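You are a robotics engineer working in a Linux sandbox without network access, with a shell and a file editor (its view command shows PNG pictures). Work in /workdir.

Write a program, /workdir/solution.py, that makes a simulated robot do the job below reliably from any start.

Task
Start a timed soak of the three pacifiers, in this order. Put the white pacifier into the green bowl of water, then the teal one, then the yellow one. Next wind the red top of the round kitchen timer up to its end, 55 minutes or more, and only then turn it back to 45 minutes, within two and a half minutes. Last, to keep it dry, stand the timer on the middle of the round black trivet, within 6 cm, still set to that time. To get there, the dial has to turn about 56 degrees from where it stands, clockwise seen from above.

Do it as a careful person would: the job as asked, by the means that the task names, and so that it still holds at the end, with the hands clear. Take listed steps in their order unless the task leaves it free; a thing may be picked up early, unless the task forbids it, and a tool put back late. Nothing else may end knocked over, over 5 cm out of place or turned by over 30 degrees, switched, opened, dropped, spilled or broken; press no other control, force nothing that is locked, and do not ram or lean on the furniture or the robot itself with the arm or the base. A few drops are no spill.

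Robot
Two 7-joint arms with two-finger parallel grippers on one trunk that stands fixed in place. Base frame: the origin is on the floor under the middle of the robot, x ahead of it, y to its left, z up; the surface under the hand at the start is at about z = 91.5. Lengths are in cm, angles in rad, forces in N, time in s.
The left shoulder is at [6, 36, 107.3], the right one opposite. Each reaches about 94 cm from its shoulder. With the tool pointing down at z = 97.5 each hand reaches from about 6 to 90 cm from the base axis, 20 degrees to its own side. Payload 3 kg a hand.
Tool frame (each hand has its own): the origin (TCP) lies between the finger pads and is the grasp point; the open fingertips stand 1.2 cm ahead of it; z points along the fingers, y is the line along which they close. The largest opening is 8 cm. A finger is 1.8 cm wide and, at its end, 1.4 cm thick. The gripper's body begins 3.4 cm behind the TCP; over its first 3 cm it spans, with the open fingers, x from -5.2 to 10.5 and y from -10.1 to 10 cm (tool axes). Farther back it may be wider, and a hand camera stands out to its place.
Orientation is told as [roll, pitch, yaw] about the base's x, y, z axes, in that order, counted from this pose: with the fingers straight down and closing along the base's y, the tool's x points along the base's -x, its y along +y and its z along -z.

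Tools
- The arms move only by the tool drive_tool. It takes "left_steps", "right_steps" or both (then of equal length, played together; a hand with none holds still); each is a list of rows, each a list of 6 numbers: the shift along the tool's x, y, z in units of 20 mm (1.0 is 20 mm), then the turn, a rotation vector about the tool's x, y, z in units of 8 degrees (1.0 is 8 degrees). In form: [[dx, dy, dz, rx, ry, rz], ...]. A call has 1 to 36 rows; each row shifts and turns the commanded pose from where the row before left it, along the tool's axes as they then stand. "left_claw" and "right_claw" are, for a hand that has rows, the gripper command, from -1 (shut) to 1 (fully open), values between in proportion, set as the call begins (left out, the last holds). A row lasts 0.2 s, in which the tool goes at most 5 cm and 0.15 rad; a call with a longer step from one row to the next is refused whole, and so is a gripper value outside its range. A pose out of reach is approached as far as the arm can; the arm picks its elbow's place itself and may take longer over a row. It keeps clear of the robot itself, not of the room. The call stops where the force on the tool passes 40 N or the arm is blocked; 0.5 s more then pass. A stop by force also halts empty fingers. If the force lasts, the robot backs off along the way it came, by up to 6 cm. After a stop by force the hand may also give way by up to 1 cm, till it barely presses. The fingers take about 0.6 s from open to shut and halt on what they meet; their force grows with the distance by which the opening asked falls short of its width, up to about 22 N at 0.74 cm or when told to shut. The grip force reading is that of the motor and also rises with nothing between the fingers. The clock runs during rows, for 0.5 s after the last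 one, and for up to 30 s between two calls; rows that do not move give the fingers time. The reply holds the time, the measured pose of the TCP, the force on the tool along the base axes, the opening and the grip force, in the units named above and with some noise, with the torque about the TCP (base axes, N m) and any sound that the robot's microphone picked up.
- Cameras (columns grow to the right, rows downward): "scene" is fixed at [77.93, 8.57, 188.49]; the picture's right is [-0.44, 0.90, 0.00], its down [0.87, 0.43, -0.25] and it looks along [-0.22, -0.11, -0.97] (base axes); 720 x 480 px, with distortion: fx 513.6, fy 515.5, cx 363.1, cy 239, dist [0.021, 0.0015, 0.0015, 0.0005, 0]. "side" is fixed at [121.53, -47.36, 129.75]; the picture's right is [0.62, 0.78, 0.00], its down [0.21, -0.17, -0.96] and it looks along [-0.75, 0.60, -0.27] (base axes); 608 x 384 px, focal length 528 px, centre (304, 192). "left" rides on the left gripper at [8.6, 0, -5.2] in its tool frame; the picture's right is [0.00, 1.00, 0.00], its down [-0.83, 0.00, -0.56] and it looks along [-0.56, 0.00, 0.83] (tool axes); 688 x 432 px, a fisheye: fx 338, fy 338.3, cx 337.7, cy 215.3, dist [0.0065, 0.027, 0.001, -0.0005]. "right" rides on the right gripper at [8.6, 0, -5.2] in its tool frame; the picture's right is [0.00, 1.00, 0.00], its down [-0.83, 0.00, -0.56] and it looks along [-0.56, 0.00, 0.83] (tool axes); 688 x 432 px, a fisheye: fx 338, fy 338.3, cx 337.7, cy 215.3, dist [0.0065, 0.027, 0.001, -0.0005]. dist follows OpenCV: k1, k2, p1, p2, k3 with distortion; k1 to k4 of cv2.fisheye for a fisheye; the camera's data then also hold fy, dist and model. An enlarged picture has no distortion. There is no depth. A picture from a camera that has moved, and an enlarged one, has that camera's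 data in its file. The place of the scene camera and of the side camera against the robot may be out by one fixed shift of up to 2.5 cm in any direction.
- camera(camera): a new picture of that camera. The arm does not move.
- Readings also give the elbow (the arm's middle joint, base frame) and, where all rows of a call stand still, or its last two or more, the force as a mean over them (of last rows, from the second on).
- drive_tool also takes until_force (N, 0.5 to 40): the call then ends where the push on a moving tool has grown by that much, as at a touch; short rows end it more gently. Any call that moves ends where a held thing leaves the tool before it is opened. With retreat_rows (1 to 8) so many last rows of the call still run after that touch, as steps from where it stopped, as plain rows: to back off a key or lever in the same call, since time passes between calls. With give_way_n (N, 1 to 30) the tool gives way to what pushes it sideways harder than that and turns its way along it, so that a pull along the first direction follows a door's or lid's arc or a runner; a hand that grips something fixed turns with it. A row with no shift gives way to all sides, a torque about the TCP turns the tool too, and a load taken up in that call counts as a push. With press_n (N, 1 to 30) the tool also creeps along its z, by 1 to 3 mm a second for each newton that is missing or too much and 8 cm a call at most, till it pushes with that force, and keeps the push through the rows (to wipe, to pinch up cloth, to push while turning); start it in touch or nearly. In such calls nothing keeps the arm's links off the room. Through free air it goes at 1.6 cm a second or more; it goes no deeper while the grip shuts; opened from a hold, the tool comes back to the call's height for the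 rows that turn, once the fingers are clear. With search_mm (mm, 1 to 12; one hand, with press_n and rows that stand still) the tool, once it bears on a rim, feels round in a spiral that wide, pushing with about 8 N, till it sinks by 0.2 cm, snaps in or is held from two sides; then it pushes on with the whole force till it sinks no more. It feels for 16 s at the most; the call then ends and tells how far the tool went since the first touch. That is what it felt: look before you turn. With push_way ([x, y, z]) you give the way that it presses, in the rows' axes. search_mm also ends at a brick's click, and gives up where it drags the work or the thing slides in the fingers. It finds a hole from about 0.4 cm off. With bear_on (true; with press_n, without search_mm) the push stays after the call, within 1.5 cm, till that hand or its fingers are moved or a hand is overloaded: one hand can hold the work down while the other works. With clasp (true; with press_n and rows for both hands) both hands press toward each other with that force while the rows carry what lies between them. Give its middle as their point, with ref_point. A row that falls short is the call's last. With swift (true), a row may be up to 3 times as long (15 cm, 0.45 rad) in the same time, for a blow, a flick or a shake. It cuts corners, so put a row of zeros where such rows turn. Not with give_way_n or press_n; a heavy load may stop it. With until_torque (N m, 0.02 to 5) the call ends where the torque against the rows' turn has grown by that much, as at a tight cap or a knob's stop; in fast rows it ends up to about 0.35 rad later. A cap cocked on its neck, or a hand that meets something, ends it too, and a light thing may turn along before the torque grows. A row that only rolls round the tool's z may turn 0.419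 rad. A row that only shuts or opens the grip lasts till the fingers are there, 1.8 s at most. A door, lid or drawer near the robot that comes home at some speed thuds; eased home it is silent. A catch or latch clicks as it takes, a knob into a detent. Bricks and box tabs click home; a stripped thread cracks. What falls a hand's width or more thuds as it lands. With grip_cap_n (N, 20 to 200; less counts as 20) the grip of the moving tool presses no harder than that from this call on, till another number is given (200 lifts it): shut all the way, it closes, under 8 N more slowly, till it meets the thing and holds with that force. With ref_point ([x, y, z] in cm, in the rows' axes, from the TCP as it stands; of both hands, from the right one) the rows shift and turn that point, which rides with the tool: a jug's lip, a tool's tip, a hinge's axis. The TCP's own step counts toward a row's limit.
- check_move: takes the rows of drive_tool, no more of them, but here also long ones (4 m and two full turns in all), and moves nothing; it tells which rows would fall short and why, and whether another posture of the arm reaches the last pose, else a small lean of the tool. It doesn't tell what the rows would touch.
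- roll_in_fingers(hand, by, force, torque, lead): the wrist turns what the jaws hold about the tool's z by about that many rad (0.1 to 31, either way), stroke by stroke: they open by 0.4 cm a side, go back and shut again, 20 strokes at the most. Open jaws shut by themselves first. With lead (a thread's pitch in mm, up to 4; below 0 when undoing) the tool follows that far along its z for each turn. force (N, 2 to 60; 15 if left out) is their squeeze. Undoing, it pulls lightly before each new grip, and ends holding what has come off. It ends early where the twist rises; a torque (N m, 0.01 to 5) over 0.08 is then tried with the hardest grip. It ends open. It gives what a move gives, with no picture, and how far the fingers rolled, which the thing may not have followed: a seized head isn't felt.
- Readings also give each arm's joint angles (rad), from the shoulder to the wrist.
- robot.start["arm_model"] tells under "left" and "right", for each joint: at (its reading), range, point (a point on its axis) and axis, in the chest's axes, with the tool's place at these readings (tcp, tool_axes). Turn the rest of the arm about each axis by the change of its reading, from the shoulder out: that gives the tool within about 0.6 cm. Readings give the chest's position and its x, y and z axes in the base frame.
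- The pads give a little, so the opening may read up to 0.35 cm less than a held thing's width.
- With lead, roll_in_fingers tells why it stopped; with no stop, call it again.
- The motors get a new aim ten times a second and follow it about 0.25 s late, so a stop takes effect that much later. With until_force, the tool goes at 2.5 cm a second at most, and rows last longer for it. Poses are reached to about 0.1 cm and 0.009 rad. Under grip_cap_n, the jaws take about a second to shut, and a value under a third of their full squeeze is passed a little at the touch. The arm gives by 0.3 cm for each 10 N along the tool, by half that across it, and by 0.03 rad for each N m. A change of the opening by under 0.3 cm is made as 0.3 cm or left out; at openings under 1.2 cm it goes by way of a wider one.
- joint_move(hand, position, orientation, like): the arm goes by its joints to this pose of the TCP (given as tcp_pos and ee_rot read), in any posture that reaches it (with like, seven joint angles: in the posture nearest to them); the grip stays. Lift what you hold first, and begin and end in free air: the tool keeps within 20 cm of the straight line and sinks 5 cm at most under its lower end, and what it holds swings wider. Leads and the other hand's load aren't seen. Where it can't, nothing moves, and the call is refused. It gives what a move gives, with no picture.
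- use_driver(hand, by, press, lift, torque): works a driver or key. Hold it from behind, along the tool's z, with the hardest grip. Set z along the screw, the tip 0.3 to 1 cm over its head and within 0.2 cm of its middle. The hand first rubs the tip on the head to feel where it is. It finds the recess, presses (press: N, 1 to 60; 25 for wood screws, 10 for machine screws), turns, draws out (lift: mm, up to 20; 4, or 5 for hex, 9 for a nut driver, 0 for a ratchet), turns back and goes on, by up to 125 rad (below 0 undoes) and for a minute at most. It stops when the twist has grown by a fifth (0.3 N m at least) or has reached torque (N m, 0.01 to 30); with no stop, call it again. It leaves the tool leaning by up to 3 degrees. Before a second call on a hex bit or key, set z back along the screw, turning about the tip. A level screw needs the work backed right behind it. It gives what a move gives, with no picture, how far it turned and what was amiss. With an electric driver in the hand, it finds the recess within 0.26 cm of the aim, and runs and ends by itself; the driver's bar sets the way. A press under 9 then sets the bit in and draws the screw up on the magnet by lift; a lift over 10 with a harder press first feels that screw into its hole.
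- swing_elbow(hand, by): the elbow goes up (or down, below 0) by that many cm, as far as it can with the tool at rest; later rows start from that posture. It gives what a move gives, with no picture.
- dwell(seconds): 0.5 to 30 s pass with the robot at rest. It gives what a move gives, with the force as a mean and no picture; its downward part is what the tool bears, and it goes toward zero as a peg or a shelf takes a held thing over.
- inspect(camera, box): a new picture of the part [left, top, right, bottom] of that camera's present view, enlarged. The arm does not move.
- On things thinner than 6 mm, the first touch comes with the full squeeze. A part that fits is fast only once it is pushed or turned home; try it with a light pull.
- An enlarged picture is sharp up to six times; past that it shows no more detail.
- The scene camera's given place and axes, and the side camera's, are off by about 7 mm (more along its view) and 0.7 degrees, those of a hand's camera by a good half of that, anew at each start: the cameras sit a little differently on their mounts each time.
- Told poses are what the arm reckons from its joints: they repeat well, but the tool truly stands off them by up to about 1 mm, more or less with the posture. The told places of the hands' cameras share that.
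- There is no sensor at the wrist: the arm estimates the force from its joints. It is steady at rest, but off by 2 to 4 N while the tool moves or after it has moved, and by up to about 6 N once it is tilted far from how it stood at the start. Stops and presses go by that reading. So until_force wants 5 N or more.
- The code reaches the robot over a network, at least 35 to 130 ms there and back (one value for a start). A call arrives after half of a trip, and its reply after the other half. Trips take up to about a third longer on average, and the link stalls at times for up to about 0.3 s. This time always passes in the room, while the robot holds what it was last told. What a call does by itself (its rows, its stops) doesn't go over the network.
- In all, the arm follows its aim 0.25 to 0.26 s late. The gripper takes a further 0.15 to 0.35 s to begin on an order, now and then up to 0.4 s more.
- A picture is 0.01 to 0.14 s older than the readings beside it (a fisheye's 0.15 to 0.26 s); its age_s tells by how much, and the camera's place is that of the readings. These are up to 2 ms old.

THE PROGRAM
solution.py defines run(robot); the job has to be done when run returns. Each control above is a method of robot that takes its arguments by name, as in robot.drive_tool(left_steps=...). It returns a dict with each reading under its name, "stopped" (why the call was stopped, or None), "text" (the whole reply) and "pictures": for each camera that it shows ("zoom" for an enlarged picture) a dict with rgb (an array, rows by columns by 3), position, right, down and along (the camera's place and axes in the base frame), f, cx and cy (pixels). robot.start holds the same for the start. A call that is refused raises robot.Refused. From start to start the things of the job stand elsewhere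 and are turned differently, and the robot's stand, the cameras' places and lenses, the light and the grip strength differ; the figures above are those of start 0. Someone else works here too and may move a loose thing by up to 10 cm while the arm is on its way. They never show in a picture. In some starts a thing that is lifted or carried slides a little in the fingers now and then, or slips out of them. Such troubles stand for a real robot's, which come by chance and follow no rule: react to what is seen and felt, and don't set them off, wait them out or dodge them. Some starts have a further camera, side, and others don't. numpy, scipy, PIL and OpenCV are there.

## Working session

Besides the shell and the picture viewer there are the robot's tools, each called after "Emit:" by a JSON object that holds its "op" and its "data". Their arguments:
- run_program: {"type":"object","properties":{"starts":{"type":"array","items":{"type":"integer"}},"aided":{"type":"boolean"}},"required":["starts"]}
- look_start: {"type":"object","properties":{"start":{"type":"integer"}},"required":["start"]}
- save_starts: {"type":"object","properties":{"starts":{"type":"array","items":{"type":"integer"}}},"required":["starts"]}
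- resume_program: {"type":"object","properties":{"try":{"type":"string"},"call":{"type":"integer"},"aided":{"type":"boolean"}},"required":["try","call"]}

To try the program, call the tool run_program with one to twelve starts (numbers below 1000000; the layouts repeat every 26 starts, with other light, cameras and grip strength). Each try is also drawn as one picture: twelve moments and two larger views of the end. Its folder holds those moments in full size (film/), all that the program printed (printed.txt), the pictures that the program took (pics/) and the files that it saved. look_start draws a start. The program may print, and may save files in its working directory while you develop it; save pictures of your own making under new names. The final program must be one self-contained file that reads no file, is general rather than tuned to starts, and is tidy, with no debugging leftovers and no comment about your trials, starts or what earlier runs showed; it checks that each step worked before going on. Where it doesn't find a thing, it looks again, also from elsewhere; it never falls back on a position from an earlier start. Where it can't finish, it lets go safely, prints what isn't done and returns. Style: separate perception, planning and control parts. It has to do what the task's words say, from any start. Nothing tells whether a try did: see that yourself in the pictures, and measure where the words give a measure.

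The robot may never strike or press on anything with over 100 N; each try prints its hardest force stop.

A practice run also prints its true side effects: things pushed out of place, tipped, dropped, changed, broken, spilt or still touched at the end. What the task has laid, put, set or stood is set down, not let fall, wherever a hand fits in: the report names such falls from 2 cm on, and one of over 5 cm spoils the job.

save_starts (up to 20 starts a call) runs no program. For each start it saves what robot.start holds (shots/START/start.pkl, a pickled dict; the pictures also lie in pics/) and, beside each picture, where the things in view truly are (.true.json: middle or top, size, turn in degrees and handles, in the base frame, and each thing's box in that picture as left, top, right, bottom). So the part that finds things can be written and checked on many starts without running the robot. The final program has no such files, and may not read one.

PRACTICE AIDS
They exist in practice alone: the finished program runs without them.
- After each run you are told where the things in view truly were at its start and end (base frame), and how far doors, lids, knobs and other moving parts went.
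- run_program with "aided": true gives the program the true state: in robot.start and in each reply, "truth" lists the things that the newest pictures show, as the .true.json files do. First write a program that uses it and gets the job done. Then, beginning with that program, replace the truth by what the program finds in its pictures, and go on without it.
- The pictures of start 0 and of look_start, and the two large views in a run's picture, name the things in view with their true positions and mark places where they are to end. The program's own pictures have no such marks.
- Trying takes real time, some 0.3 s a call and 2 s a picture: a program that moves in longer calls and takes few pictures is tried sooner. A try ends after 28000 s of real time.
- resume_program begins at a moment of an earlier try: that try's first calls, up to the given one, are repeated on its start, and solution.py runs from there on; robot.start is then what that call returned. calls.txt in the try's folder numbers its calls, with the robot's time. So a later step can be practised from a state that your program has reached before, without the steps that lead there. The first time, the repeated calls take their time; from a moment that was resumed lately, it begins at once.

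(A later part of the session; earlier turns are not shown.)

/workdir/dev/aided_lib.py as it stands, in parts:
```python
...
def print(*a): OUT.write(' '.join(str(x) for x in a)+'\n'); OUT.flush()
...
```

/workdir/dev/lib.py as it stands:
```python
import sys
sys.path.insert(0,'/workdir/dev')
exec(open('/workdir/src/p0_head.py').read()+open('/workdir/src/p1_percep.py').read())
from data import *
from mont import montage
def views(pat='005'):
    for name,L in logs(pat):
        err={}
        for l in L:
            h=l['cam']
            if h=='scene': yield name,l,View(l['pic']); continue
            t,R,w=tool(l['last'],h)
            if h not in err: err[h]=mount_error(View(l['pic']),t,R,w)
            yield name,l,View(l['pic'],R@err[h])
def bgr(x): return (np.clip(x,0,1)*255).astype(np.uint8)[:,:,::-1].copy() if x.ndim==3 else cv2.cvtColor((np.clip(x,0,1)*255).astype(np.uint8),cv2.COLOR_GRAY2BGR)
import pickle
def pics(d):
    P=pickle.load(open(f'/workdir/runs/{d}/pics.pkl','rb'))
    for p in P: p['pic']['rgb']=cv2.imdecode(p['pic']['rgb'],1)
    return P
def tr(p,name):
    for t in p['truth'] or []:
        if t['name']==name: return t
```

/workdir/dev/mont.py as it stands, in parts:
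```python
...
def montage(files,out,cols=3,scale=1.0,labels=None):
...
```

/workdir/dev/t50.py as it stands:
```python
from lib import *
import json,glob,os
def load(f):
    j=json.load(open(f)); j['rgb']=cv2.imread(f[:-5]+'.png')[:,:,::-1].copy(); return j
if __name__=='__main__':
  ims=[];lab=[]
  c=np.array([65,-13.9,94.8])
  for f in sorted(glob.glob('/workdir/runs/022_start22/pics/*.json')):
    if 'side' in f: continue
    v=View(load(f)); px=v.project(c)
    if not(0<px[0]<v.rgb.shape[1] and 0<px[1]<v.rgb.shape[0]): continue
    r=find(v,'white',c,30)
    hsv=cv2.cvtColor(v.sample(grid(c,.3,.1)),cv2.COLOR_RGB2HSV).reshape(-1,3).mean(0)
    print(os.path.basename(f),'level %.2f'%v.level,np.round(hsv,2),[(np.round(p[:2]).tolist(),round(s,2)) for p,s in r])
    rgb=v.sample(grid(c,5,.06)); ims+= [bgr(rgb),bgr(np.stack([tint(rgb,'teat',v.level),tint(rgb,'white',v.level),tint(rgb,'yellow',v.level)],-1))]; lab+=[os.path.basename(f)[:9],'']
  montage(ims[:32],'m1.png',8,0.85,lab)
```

View /workdir/runs/034_start3017/film.png

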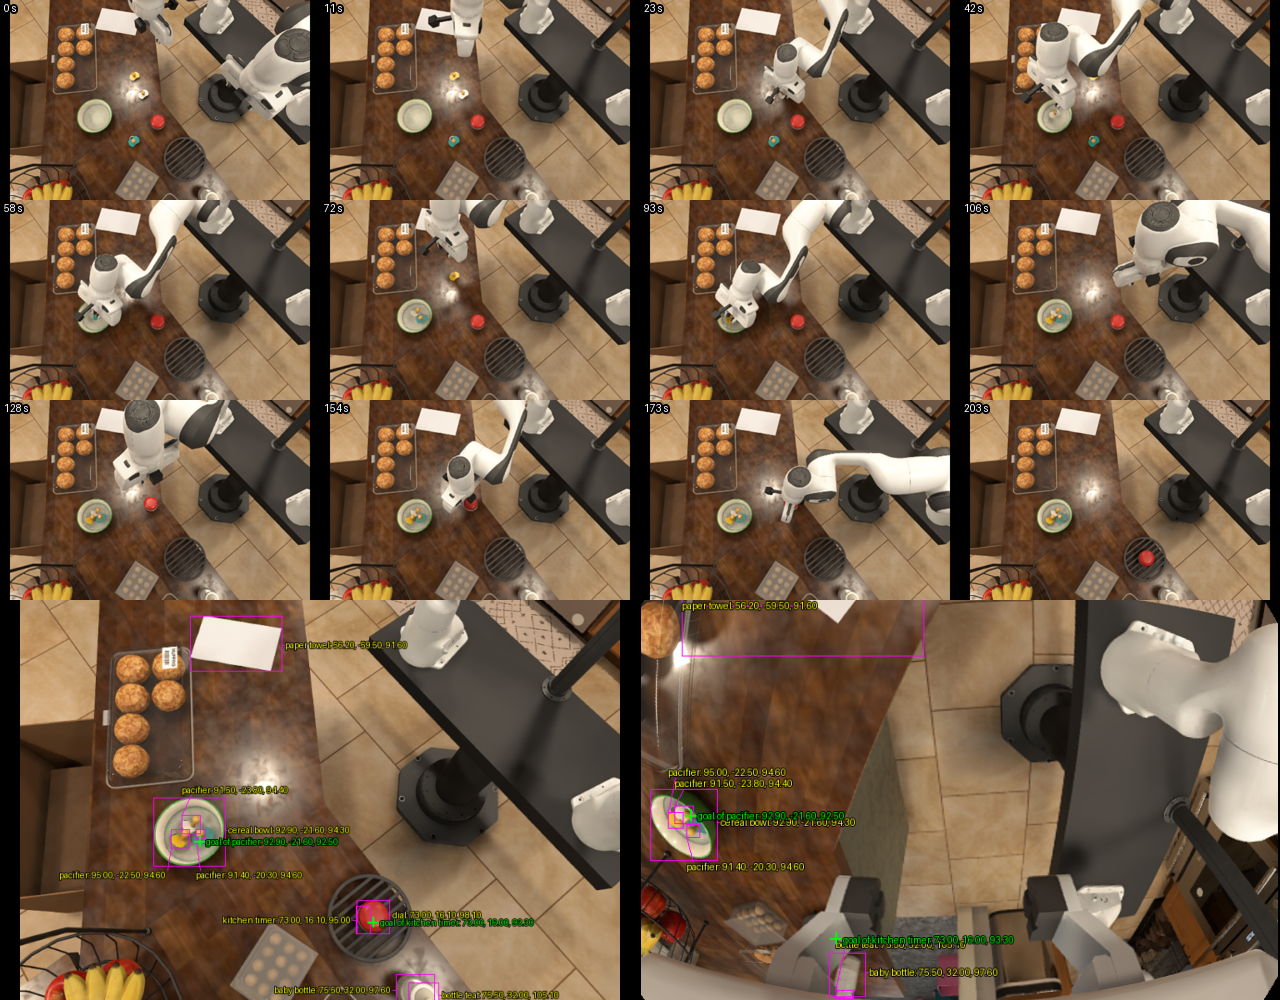

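```bash
cd /workdir/dev && cat > t64.py <<'EOF'
from t50 import *
import sys
fs=sorted(f for f in glob.glob(f'/workdir/runs/{sys.argv[1]}/pics/*.png') if 'zoom' not in f and 'side' not in f and 'scene' not in f)[-int(sys.argv[2]):]
montage([cv2.imread(f) for f in fs],'m1.png',5,0.36,[os.path.basename(f)[:-4] for f in fs])
EOF
python3 t64.py 034_start3017 20
```

```text
(no output)
```

View /workdir/dev/m1.png

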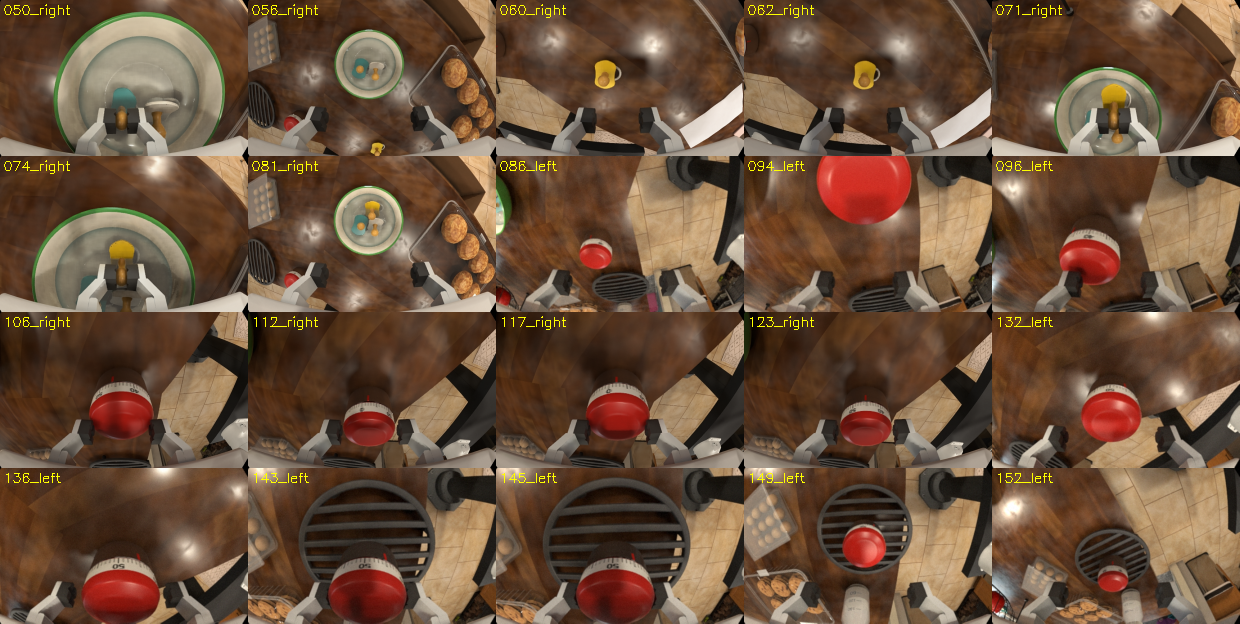

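Emit:
{"op": "run_program", "data": {"starts": [3022,3023,3024,3025,3026,3027,3028]}}

```text
start 3022: the program ran to its end; ended at 151 s after 104 calls; force stops 0; side effects: none; picture: runs/035_start3022/film.png
truly, at the start (base frame, cm): pacifier middle [60.0, -13.4, 93.5], turned 0.0 degrees; cereal bowl middle [72.4, -16.7, 94.3], turned 85.0 degrees; pacifier middle [76.0, 1.6, 93.5], turned 0.0 degrees; pacifier middle [58.0, -23.4, 93.5], turned 0.0 degrees; dial middle [63.0, 2.0, 96.3], turned to 289.2 degrees (shut 0.0, open 355.0); kitchen timer middle [63.0, 2.0, 93.2], turned 0.0 degrees; trivet top [63.0, 21.0, 93.3], turned 0.0 degrees; bottle teat middle [65.5, 37.0, 105.1], turned 0.0 degrees; baby bottle middle [65.5, 37.0, 97.6], turned 0.0 degrees; trivet middle [63.0, 21.0, 92.4], turned 0.0 degrees; muffin box lid middle [75.1, -47.0, 98.4], turned to -0.0 degrees (shut 0.0, open 150.0); muffin middle [69.0, -48.6, 95.4]; walnut middle [79.2, 18.5, 93.0], turned -180.0 degrees; muffin middle [64.9, -55.5, 95.4]; cookie middle [80.1, 33.8, 94.4], turned 120.0 degrees; muffin middle [84.8, -39.1, 95.4]
truly, at the end (base frame, cm): pacifier middle [71.7, -14.4, 94.4], turned -32.0 degrees; cereal bowl middle [72.4, -16.7, 94.3], turned 84.0 degrees; pacifier middle [75.2, -17.9, 94.5], turned -38.0 degrees; pacifier middle [72.5, -18.4, 94.4], turned 26.0 degrees; dial middle [63.1, 20.8, 98.1], turned to 270.3 degrees (shut 0.0, open 355.0); kitchen timer middle [63.1, 20.8, 95.0], turned 16.0 degrees; trivet top [63.0, 21.0, 93.3], turned 0.0 degrees; bottle teat middle [65.5, 37.0, 105.1], turned 0.0 degrees; paper towel middle [46.2, -54.5, 91.6], its own corners [[34.0, -51.0, 91.5], [48.4, -67.0, 91.5],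 [58.4, -58.0, 91.7], [44.0, -42.0, 91.5]], 100% lying open; baby bottle middle [65.5, 37.0, 97.6], turned 0.0 degrees; muffin middle [64.9, -55.5, 95.4]; muffin middle [69.0, -48.6, 95.4]; trivet middle [63.0, 21.0, 92.4], turned 0.0 degrees; muffin box lid middle [75.1, -47.0, 98.4], turned to -0.0 degrees (shut 0.0, open 150.0)
truly, parts that move: dial turns from 0 (shut) to 355 (open) degrees: 289.2 at the start, 270.3 to 345.2 on the way, 270.3 at the end; muffin box lid turns from 0 (shut) to 150 (open) degrees: -0 at the start, -0 to -0 on the way, -0 at the end
done: put the white pacifier into the bowl
done: put the teal pacifier into the bowl
done: put the yellow pacifier into the bowl
done: set the timer
done: stand the timer on the trivet

start 3023: the program ran to its end; ended at 160 s after 110 calls; force stops 0; side effects: none; picture: runs/035_start3023/film.png
truly, at the start (base frame, cm): pacifier middle [65.0, -18.4, 93.5], turned 0.0 degrees; cereal bowl middle [77.9, -20.7, 94.3], turned -95.0 degrees; pacifier middle [81.0, -3.4, 93.5], turned 0.0 degrees; pacifier middle [63.0, -28.4, 93.5], turned 0.0 degrees; dial middle [68.0, -3.0, 96.3], turned to 289.3 degrees (shut 0.0, open 355.0); kitchen timer middle [68.0, -3.0, 93.2], turned 0.0 degrees; trivet top [68.0, 16.0, 93.3], turned 0.0 degrees; bottle teat middle [70.5, 32.0, 105.1], turned 0.0 degrees; trivet middle [68.0, 16.0, 92.4], turned 0.0 degrees; baby bottle middle [70.5, 32.0, 97.6], turned 0.0 degrees; walnut middle [84.2, 13.5, 93.0], turned -180.0 degrees; walnut middle [85.2, 10.6, 93.0], turned -6.0 degrees; nut tub lid middle [89.5, 12.0, 96.4], turned 20.0 degrees; cookie middle [85.1, 28.8, 94.4], turned 120.0 degrees; walnut middle [87.1, 14.5, 93.0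], turned 81.0 degrees; walnut middle [86.4, 7.5, 93.0], turned -9.0 degrees
truly, at the end (base frame, cm): pacifier middle [77.4, -22.0, 94.5], turned 7.0 degrees; cereal bowl middle [77.9, -20.7, 94.3], turned -95.0 degrees; pacifier middle [79.0, -19.8, 94.4], turned -16.0 degrees; pacifier middle [77.4, -18.1, 94.5], turned 6.0 degrees; dial middle [68.0, 16.1, 98.1], turned to 271.9 degrees (shut 0.0, open 355.0); kitchen timer middle [68.0, 16.1, 95.0], turned 13.0 degrees; trivet top [68.0, 16.0, 93.3], turned 0.0 degrees; bottle teat middle [70.5, 32.0, 105.1], turned 0.0 degrees; paper towel middle [51.2, -59.5, 91.6], its own corners [[39.0, -56.0, 91.5], [53.4, -72.0, 91.5], [63.4, -63.0, 91.7], [49.0, -47.0, 91.5]], 100% lying open; baby bottle middle [70.5, 32.0, 97.6], turned 0.0 degrees
truly, parts that move: dial turns from 0 (shut) to 355 (open) degrees: 289.3 at the start, 271.9 to 345.2 on the way, 271.9 at the end; muffin box lid turns from 0 (shut) to 150 (open) degrees: -0 at the start, -0 to -0 on the way, -0 at the end
done: put the white pacifier into the bowl
done: put the teal pacifier into the bowl
done: put the yellow pacifier into the bowl
done: set the timer
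done: stand the timer on the trivet

start 3024: the program ran to its end; ended at 163 s after 119 calls; force stops 0; side effects: none; picture: runs/035_start3024/film.png
truly, at the start (base frame, cm): pacifier middle [65.0, -13.4, 93.5], turned 0.0 degrees; cereal bowl middle [87.3, -12.1, 94.3], turned 19.0 degrees; pacifier middle [81.0, 1.6, 93.5], turned 0.0 degrees; pacifier middle [63.0, -23.4, 93.5], turned 0.0 degrees; dial middle [68.0, 2.0, 96.3], turned to 289.3 degrees (shut 0.0, open 355.0); kitchen timer middle [68.0, 2.0, 93.2], turned 0.0 degrees; trivet top [68.0, 21.0, 93.3], turned 0.0 degrees; bottle teat middle [70.5, 37.0, 105.1], turned 0.0 degrees; trivet middle [68.0, 21.0, 92.4], turned 0.0 degrees; baby bottle middle [70.5, 37.0, 97.6], turned 0.0 degrees; walnut middle [84.2, 18.5, 93.0], turned -180.0 degrees; cookie middle [85.1, 33.8, 94.4], turned 120.0 degrees; cookie middle [85.1, 33.8, 93.4], turned -120.0 degrees; cookie middle [85.1, 33.8, 92.4], turned 0.0 degrees; cookie middle [83.7, 41.5, 94.4], turned -120.0 degrees; walnut middle [85.2, 15.6, 93.0], turned -6.0 degrees
truly, at the end (base frame, cm): pacifier middle [84.3, -10.5, 94.4], turned 25.0 degrees; cereal bowl middle [87.3, -12.0, 94.3], turned 20.0 degrees; pacifier middle [88.2, -9.4, 94.4], turned 18.0 degrees; pacifier middle [88.5, -13.7, 94.6], turned 12.0 degrees; dial middle [68.0, 20.9, 98.1], turned to 273.5 degrees (shut 0.0, open 355.0); kitchen timer middle [68.0, 20.9, 95.0], turned 15.0 degrees; trivet top [68.0, 21.0, 93.3], turned 0.0 degrees; bottle teat middle [70.5, 37.0, 105.1], turned 0.0 degrees; paper towel middle [51.2, -54.5, 91.6], its own corners [[39.0, -51.0, 91.5], [53.4, -67.0, 91.5], [63.4, -58.0, 91.7], [49.0, -42.0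, 91.5]], 100% lying open; baby bottle middle [70.5, 37.0, 97.6], turned 0.0 degrees; muffin middle [69.9, -55.5, 95.4]; trivet middle [68.0, 21.0, 92.4], turned 0.0 degrees
truly, parts that move: dial turns from 0 (shut) to 355 (open) degrees: 289.3 at the start, 273.5 to 347.4 on the way, 273.5 at the end; muffin box lid turns from 0 (shut) to 150 (open) degrees: -0 at the start, -0 to -0 on the way, -0 at the end
done: put the white pacifier into the bowl
done: put the teal pacifier into the bowl
done: put the yellow pacifier into the bowl
done: set the timer
done: stand the timer on the trivet

start 3025: the program ran to its end; ended at 148 s after 104 calls; force stops 0; side effects: none; picture: runs/035_start3025/film.png
truly, at the start (base frame, cm): pacifier middle [65.0, -13.4, 93.5], turned 0.0 degrees; cereal bowl middle [86.4, -14.4, 94.3], turned 26.0 degrees; pacifier middle [81.0, 1.6, 93.5], turned 0.0 degrees; pacifier middle [63.0, -23.4, 93.5], turned 0.0 degrees; dial middle [68.0, 2.0, 96.3], turned to 289.3 degrees (shut 0.0, open 355.0); kitchen timer middle [68.0, 2.0, 93.2], turned 0.0 degrees; trivet top [68.0, 21.0, 93.3], turned 0.0 degrees; bottle teat middle [70.5, 37.0, 105.1], turned 0.0 degrees; trivet middle [68.0, 21.0, 92.4], turned 0.0 degrees; baby bottle middle [70.5, 37.0, 97.6], turned 0.0 degrees; paper towel middle [51.2, -54.5, 91.6], its own corners [[39.0, -51.0, 91.5], [53.4, -67.0, 91.5], [63.4, -58.0, 91.7], [49.0, -42.0, 91.5]], 100% lying open; muffin middle [74.0, -48.6, 95.4]
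truly, at the end (base frame, cm): pacifier middle [85.7, -12.9, 94.4], turned -32.0 degrees; cereal bowl middle [86.4, -14.4, 94.3], turned 26.0 degrees; pacifier middle [89.7, -13.0, 94.4], turned -47.0 degrees; pacifier middle [86.3, -17.0, 94.9], turned 8.0 degrees; dial middle [68.0, 20.6, 98.1], turned to 273.2 degrees (shut 0.0, open 355.0); kitchen timer middle [68.0, 20.6, 95.0], turned 14.0 degrees; trivet top [68.0, 21.0, 93.3], turned 0.0 degrees; bottle teat middle [70.5, 37.0, 105.1], turned 0.0 degrees; paper towel middle [51.2, -54.5, 91.6], its own corners [[39.0, -51.0, 91.5], [53.4, -67.0, 91.5], [63.4, -58.0, 91.7], [49.0, -42.0, 91.5]], 100% lying open; baby bottle middle [70.5, 37.0, 97.6], turned 0.0 degrees; muffin middle [69.9, -55.5, 95.4]; trivet middle [68.0, 21.0, 92.4], turned 0.0 degrees
truly, parts that move: dial turns from 0 (shut) to 355 (open) degrees: 289.3 at the start, 273.2 to 348.4 on the way, 273.2 at the end; muffin box lid turns from 0 (shut) to 150 (open) degrees: -0 at the start, -0 to -0 on the way, -0 at the end
done: put the white pacifier into the bowl
done: put the teal pacifier into the bowl
done: put the yellow pacifier into the bowl
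done: set the timer
done: stand the timer on the trivet

start 3026: the program ran to its end; ended at 155 s after 112 calls; force stops 0; side effects: none; picture: runs/035_start3026/film.png
truly, at the start (base frame, cm): pacifier middle [65.0, -13.4, 93.5], turned 0.0 degrees; cereal bowl middle [86.3, -14.6, 94.3], turned 102.0 degrees; pacifier middle [81.0, 1.6, 93.5], turned 0.0 degrees; pacifier middle [63.0, -23.4, 93.5], turned 0.0 degrees; dial middle [68.0, 2.0, 96.3], turned to 289.3 degrees (shut 0.0, open 355.0); kitchen timer middle [68.0, 2.0, 93.2], turned 0.0 degrees; trivet top [68.0, 21.0, 93.3], turned 0.0 degrees; bottle teat middle [70.5, 37.0, 105.1], turned 0.0 degrees; muffin box lid middle [80.1, -47.0, 98.4], turned to -0.0 degrees (shut 0.0, open 150.0); muffin middle [74.0, -48.6, 95.4]; trivet middle [68.0, 21.0, 92.4], turned 0.0 degrees; baby bottle middle [70.5, 37.0, 97.6], turned 0.0 degrees; muffin middle [69.9, -55.5, 95.4]; paper towel middle [51.2, -54.5, 91.6], its own corners [[39.0, -51.0, 91.5], [53.4, -67.0, 91.5], [63.4, -58.0, 91.7], [49.0, -42.0, 91.5]], 100% lying open; muffin box middle [80.0, -47.0, 93.5], turned 59.0 degrees; muffin middle [85.6, -46.0, 95.4]
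truly, at the end (base frame, cm): pacifier middle [87.8, -16.8, 94.5], turned -31.0 degrees; cereal bowl middle [86.3, -14.6, 94.3], turned 102.0 degrees; pacifier middle [85.2, -11.7, 94.5], turned -29.0 degrees; pacifier middle [87.9, -12.6, 94.5], turned 32.0 degrees; dial middle [68.0, 20.9, 98.1], turned to 270.3 degrees (shut 0.0, open 355.0); kitchen timer middle [68.0, 20.9, 95.0], turned 14.0 degrees; trivet top [68.0, 21.0, 93.3], turned 0.0 degrees; bottle teat middle [70.5, 37.0, 105.1], turned 0.0 degrees; paper towel middle [51.2, -54.5, 91.6], its own corners [[39.0, -51.0, 91.5], [53.4, -67.0, 91.5], [63.4, -58.0, 91.7], [49.0, -42.0, 91.5]], 100% lying open; baby bottle middle [70.5, 37.0, 97.6], turned 0.0 degrees; muffin middle [69.9, -55.5, 95.4]; trivet middle [68.0, 21.0, 92.4], turned 0.0 degrees
truly, parts that move: dial turns from 0 (shut) to 355 (open) degrees: 289.3 at the start, 270.3 to 349.4 on the way, 270.3 at the end; muffin box lid turns from 0 (shut) to 150 (open) degrees: -0 at the start, -0 to -0 on the way, -0 at the end
done: put the white pacifier into the bowl
done: put the teal pacifier into the bowl
done: put the yellow pacifier into the bowl
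done: set the timer
done: stand the timer on the trivet

start 3027: the program ran to its end; ended at 154 s after 106 calls; force stops 0; side effects: none; picture: runs/035_start3027/film.png
truly, at the start (base frame, cm): pacifier middle [60.0, -8.4, 93.5], turned 0.0 degrees; cereal bowl middle [86.6, -8.3, 94.3], turned -79.0 degrees; pacifier middle [76.0, 6.6, 93.5], turned 0.0 degrees; pacifier middle [58.0, -18.4, 93.5], turned 0.0 degrees; dial middle [63.0, 7.0, 96.3], turned to 289.3 degrees (shut 0.0, open 355.0); kitchen timer middle [63.0, 7.0, 93.2], turned 0.0 degrees; trivet top [63.0, 26.0, 93.3], turned 0.0 degrees; bottle teat middle [65.5, 42.0, 105.1], turned 0.0 degrees; trivet middle [63.0, 26.0, 92.4], turned 0.0 degrees; baby bottle middle [65.5, 42.0, 97.6], turned 0.0 degrees; walnut middle [79.2, 23.5, 93.0], turned -180.0 degrees; nut tub lid middle [84.5, 22.0, 96.4], turned 20.0 degrees; muffin middle [69.0, -43.6, 95.4]; walnut middle [80.2, 20.6, 93.0], turned -6.0 degrees; muffin box lid middle [75.1, -42.0, 98.4], turned to -0.0 degrees (shut 0.0, open 150.0); cookie middle [80.1, 38.8, 94.4], turned 120.0 degrees
truly, at the end (base frame, cm): pacifier middle [83.9, -7.5, 94.6], turned -10.0 degrees; cereal bowl middle [86.6, -8.3, 94.3], turned -79.0 degrees; pacifier middle [88.2, -10.0, 94.6], turned -21.0 degrees; pacifier middle [87.5, -6.4, 94.5], turned 13.0 degrees; dial middle [63.1, 26.2, 98.1], turned to 272.2 degrees (shut 0.0, open 355.0); kitchen timer middle [63.1, 26.2, 95.0], turned 18.0 degrees; trivet top [63.0, 26.0, 93.3], turned 0.0 degrees; bottle teat middle [65.5, 42.0, 105.1], turned 0.0 degrees; paper towel middle [46.2, -49.5, 91.6], its own corners [[34.0, -46.0, 91.5], [48.4, -62.0, 91.5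], [58.4, -53.0, 91.7], [44.0, -37.0, 91.5]], 100% lying open; baby bottle middle [65.5, 42.0, 97.6], turned 0.0 degrees; muffin middle [64.9, -50.5, 95.4]; trivet middle [63.0, 26.0, 92.4], turned 0.0 degrees; muffin middle [69.0, -43.6, 95.4]; muffin box lid middle [75.1, -42.0, 98.4], turned to -0.0 degrees (shut 0.0, open 150.0)
truly, parts that move: dial turns from 0 (shut) to 355 (open) degrees: 289.3 at the start, 272.2 to 346.4 on the way, 272.2 at the end; muffin box lid turns from 0 (shut) to 150 (open) degrees: -0 at the start, -0 to -0 on the way, -0 at the end
done: put the white pacifier into the bowl
done: put the teal pacifier into the bowl
done: put the yellow pacifier into the bowl
done: set the timer
done: stand the timer on the trivet

start 3028: the program ran to its end; ended at 187 s after 122 calls; force stops 0; side effects: none; picture: runs/035_start3028/film.png
truly, at the start (base frame, cm): pacifier middle [70.0, -18.4, 93.5], turned 0.0 degrees; cereal bowl middle [83.0, -20.6, 94.3], turned -95.0 degrees; pacifier middle [86.0, -3.4, 93.5], turned 0.0 degrees; pacifier middle [68.0, -28.4, 93.5], turned 0.0 degrees; dial middle [73.0, -3.0, 96.3], turned to 289.2 degrees (shut 0.0, open 355.0); kitchen timer middle [73.0, -3.0, 93.2], turned 0.0 degrees; trivet top [73.0, 16.0, 93.3], turned 0.0 degrees; bottle teat middle [75.5, 32.0, 105.1], turned 0.0 degrees; trivet middle [73.0, 16.0, 92.4], turned 0.0 degrees; baby bottle middle [75.5, 32.0, 97.6], turned 0.0 degrees; muffin middle [79.0, -53.6, 95.4]; walnut middle [89.2, 13.5, 93.0], turned -180.0 degrees; paper towel middle [56.2, -59.5, 91.6], its own corners [[44.0, -56.0, 91.5], [58.4, -72.0, 91.5], [68.4, -63.0, 91.7], [54.0, -47.0, 91.5]], 100% lying open; walnut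 middle [90.2, 10.6, 93.0], turned -6.0 degrees; muffin box lid middle [85.1, -52.0, 98.4], turned to -0.0 degrees (shut 0.0, open 150.0); nut tub lid middle [94.5, 12.0, 96.4], turned 20.0 degrees
truly, at the end (base frame, cm): pacifier middle [84.5, -20.0, 94.5], turned -3.0 degrees; cereal bowl middle [83.0, -20.6, 94.3], turned -95.0 degrees; pacifier middle [84.0, -22.1, 94.5], turned -39.0 degrees; pacifier middle [81.0, -18.5, 94.5], turned 1.0 degrees; dial middle [73.1, 16.1, 98.1], turned to 268.6 degrees (shut 0.0, open 355.0); kitchen timer middle [73.1, 16.1, 95.0], turned -46.0 degrees; trivet top [73.0, 16.0, 93.3], turned 0.0 degrees; bottle teat middle [75.5, 32.0, 105.1], turned 0.0 degrees; paper towel middle [56.2, -59.5, 91.6], its own corners [[44.0, -56.0, 91.5], [58.4, -72.0, 91.5], [68.4, -63.0, 91.7], [54.0, -47.0, 91.5]], 100% lying open; baby bottle middle [75.5, 32.0, 97.6], turned 0.0 degrees
truly, parts that move: dial turns from 0 (shut) to 355 (open) degrees: 289.2 at the start, 268.6 to 345.7 on the way, 268.6 at the end; muffin box lid turns from 0 (shut) to 150 (open) degrees: -0 at the start, -0 to -0 on the way, -0 at the end
done: put the white pacifier into the bowl
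done: put the teal pacifier into the bowl
done: put the yellow pacifier into the bowl
done: set the timer
done: stand the timer on the trivet
```

```bash
cd /workdir && cmp solution.py dev/final_v3.py && grep -n -E "open\(|import |pickle|truth|start [0-9]|TODO" solution.py; awk 'length>120' solution.py | wc -l; cd dev && cat > t65.py <<'EOF'
import glob,os
for d in sorted(glob.glob('/workdir/runs/03[345]_start*')):
    s=''.join({'left':'L','right':'R','zoom':'z','scene':'S','side':''}[os.path.basename(f)[4:-4]] for f in sorted(glob.glob(d+'/pics/*.png')) if not os.path.basename(f).startswith('000'))
    print(d.split('/')[-1],s.index('z')-2,s)
EOF
python3 t65.py
```

```text
5:from collections import namedtuple
7:import cv2
8:import numpy as np
9:from scipy.ndimage import map_coordinates
10:from scipy.spatial.transform import Rotation
0
033_start3003 12 SRRRRRRRRRRRRLzLLzLLzLLLLLLz
033_start3004 16 SRRRRRRRRRRRRRRRRLzLLzLLzLLLLLLLLLLz
033_start3005 14 SRRRRRRRRRRRRRRLzLLzLLzLLLLLLLLLz
033_start3006 13 SRRRRRRRRRRRRRLzLLzLLzLLLLLLz
033_start3007 19 SRRRRRRRRRRRRRRRRRRRLzLLzLLzLLLLLLLLLz
033_start3008 16 SRRRRRRRRRRRRRRRRLzLLzLLzLLLLLLz
033_start3009 16 SRRRRRRRRRRRRRRRRLzLLzLLzLLzLLLLLLz
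033_start3010 12 SRRRRRRRRRRRRLzLLzLLzLLLLLLz
033_start3011 12 SRRRRRRRRRRRRLzLLzLLzLLLLLLz
033_start3012 14 SRRRRRRRRRRRRRRLzLLzLLzLLLLLLz
033_start3013 12 SRRRRRRRRRRRRLzLLzLLzLLLLLLz
033_start3014 18 SRRRRRRRRRRRRRRRRRRLzLLzLLzLLzLLLLLLLz
034_start3015 16 SRRRRRRRRRRRRRRRRLzLLzLLzLLLLLLLz
034_start3016 12 SRRRRRRRRRRRRLzLLzLLzLLLLLLz
034_start3017 15 SRRRRRRRRRRRRRRRLzLLzRRzRRzLLLLLLz
034_start3018 13 SRRRRRRRRRRRRRLzLLzLLzLLLLLLz
034_start3019 16 SRRRRRRRRRRRRRRRRLzLLzLLzLLLLLLz
034_start3020 20 SRRRRRRRRRRRRRRRRRRRRLzLLzLLzLLLLLLz
034_start3021 15 SRRRRRRRRRRRRRRRLzLLzLLzLLLLLLz
035_start3022 12 SRRRRRRRRRRRRLzLLzLLzLLLLLLz
035_start3023 15 SRRRRRRRRRRRRRRRLzLLzLLzLLLLLLz
035_start3024 17 SRRRRRRRRRRRRRRRRRLzLLzLLzLLLLLLz
035_start3025 12 SRRRRRRRRRRRRLzLLzLLzLLLLLLz
035_start3026 15 SRRRRRRRRRRRRRRRLzLLzLLzLLLLLLz
035_start3027 13 SRRRRRRRRRRRRRLzLLzLLzLLLLLLz
035_start3028 13 SRRRRRRRRRRRRRLzLLzRRzRRzLLLLLLz
```

```bash
cd /workdir/dev && cat > t66.py <<'EOF'
from t50 import *
ims=[];lab=[]
for r,n in(('033_start3004',10),('033_start3005',9),('033_start3007',9),('033_start3014',7),('034_start3015',7)):
    fs=sorted(glob.glob(f'/workdir/runs/{r}/pics/*left.png'))[-n:-1]
    for i in range(9):
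        ims.append(cv2.imread(fs[i])[:,130:560] if i<len(fs) else np.zeros((432,430,3),np.uint8)); lab.append(r[-4:] if i==0 else '')
montage(ims,'m1.png',9,0.34,lab)
ims=[];lab=[]
for r in('033_start3007','033_start3014','034_start3020','035_start3024'):
    fs=sorted(glob.glob(f'/workdir/runs/{r}/pics/*right.png'))[1:]
    for i in range(20):
        ims.append(cv2.imread(fs[i])[:,130:560] if i<len(fs) else np.zeros((432,430,3),np.uint8)); lab.append(r[-4:] if i==0 else '')
montage(ims,'m2.png',10,0.3,lab)
EOF
python3 t66.py
```

```text
(no output)
```

View /workdir/dev/m1.png

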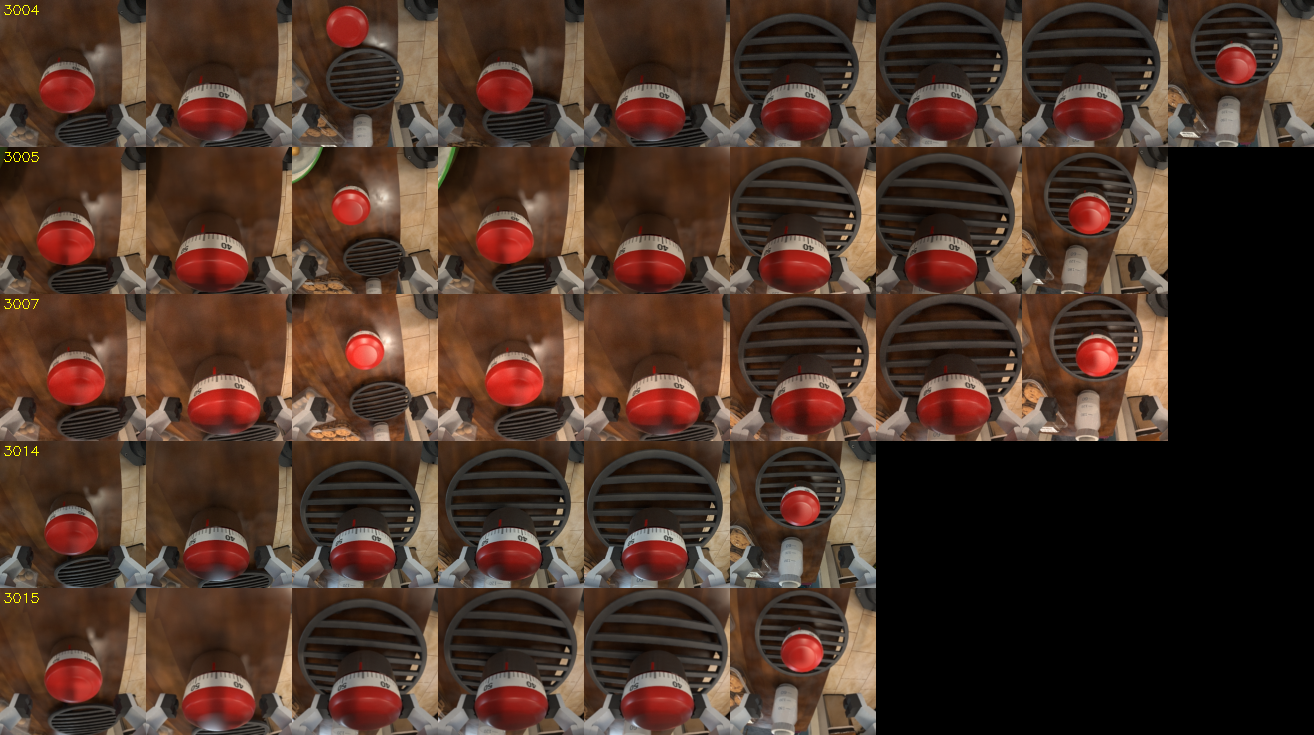

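View /workdir/dev/m2.png

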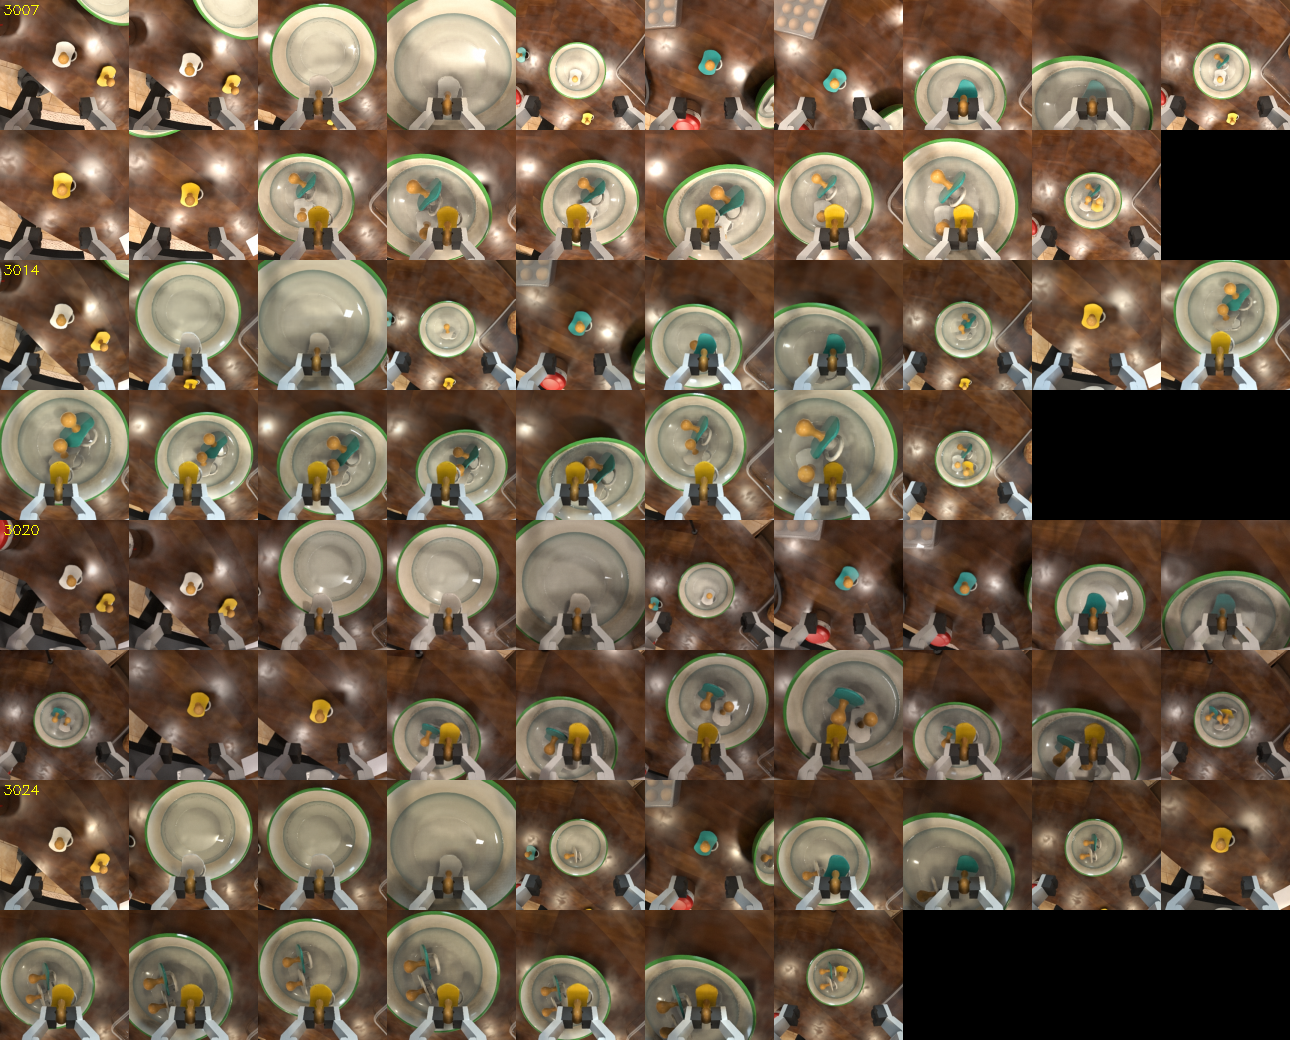

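```bash
cd /workdir && for r in 033_start3004 033_start3005 033_start3007; do echo $r; awk '{printf "%s%s ", substr($4,1,1), ($4=="drive_tool")?sprintf("%.1f",$2-t):""; t=$2}' runs/$r/calls.txt | awk '{n=split($0,a,"i "); print a[n-1]}'; done; cmp solution.py dev/final_v3.py && echo same
```

```text
033_start3004
d1.3 d1.2 d1.0 c d1.1 d2.0 c d1.8 d1.3 d2.0 d1.4 d1.6 c d1.4 d1.4 c d1.1 d2.0 c d1.8 d1.4 d2.1 c d1.0 c d1.9 c d1.2 d1.8 c d1.0 d1.6 c 
033_start3005
d1.1 d1.1 d1.2 c d1.0 d2.0 c d1.7 d1.6 d1.4 d1.5 c d1.5 c d1.0 d2.0 c d1.7 d1.4 d2.7 c d1.8 c d1.2 d1.8 c d1.1 d1.5 c 
033_start3007
d1.2 d1.0 d1.0 c d1.1 d2.0 c d1.9 d1.6 d1.4 d1.6 c d1.6 c d1.1 d2.0 c d2.0 d1.3 d2.9 c d2.0 c d1.4 d1.8 c d1.1 d1.5 c 
same
```

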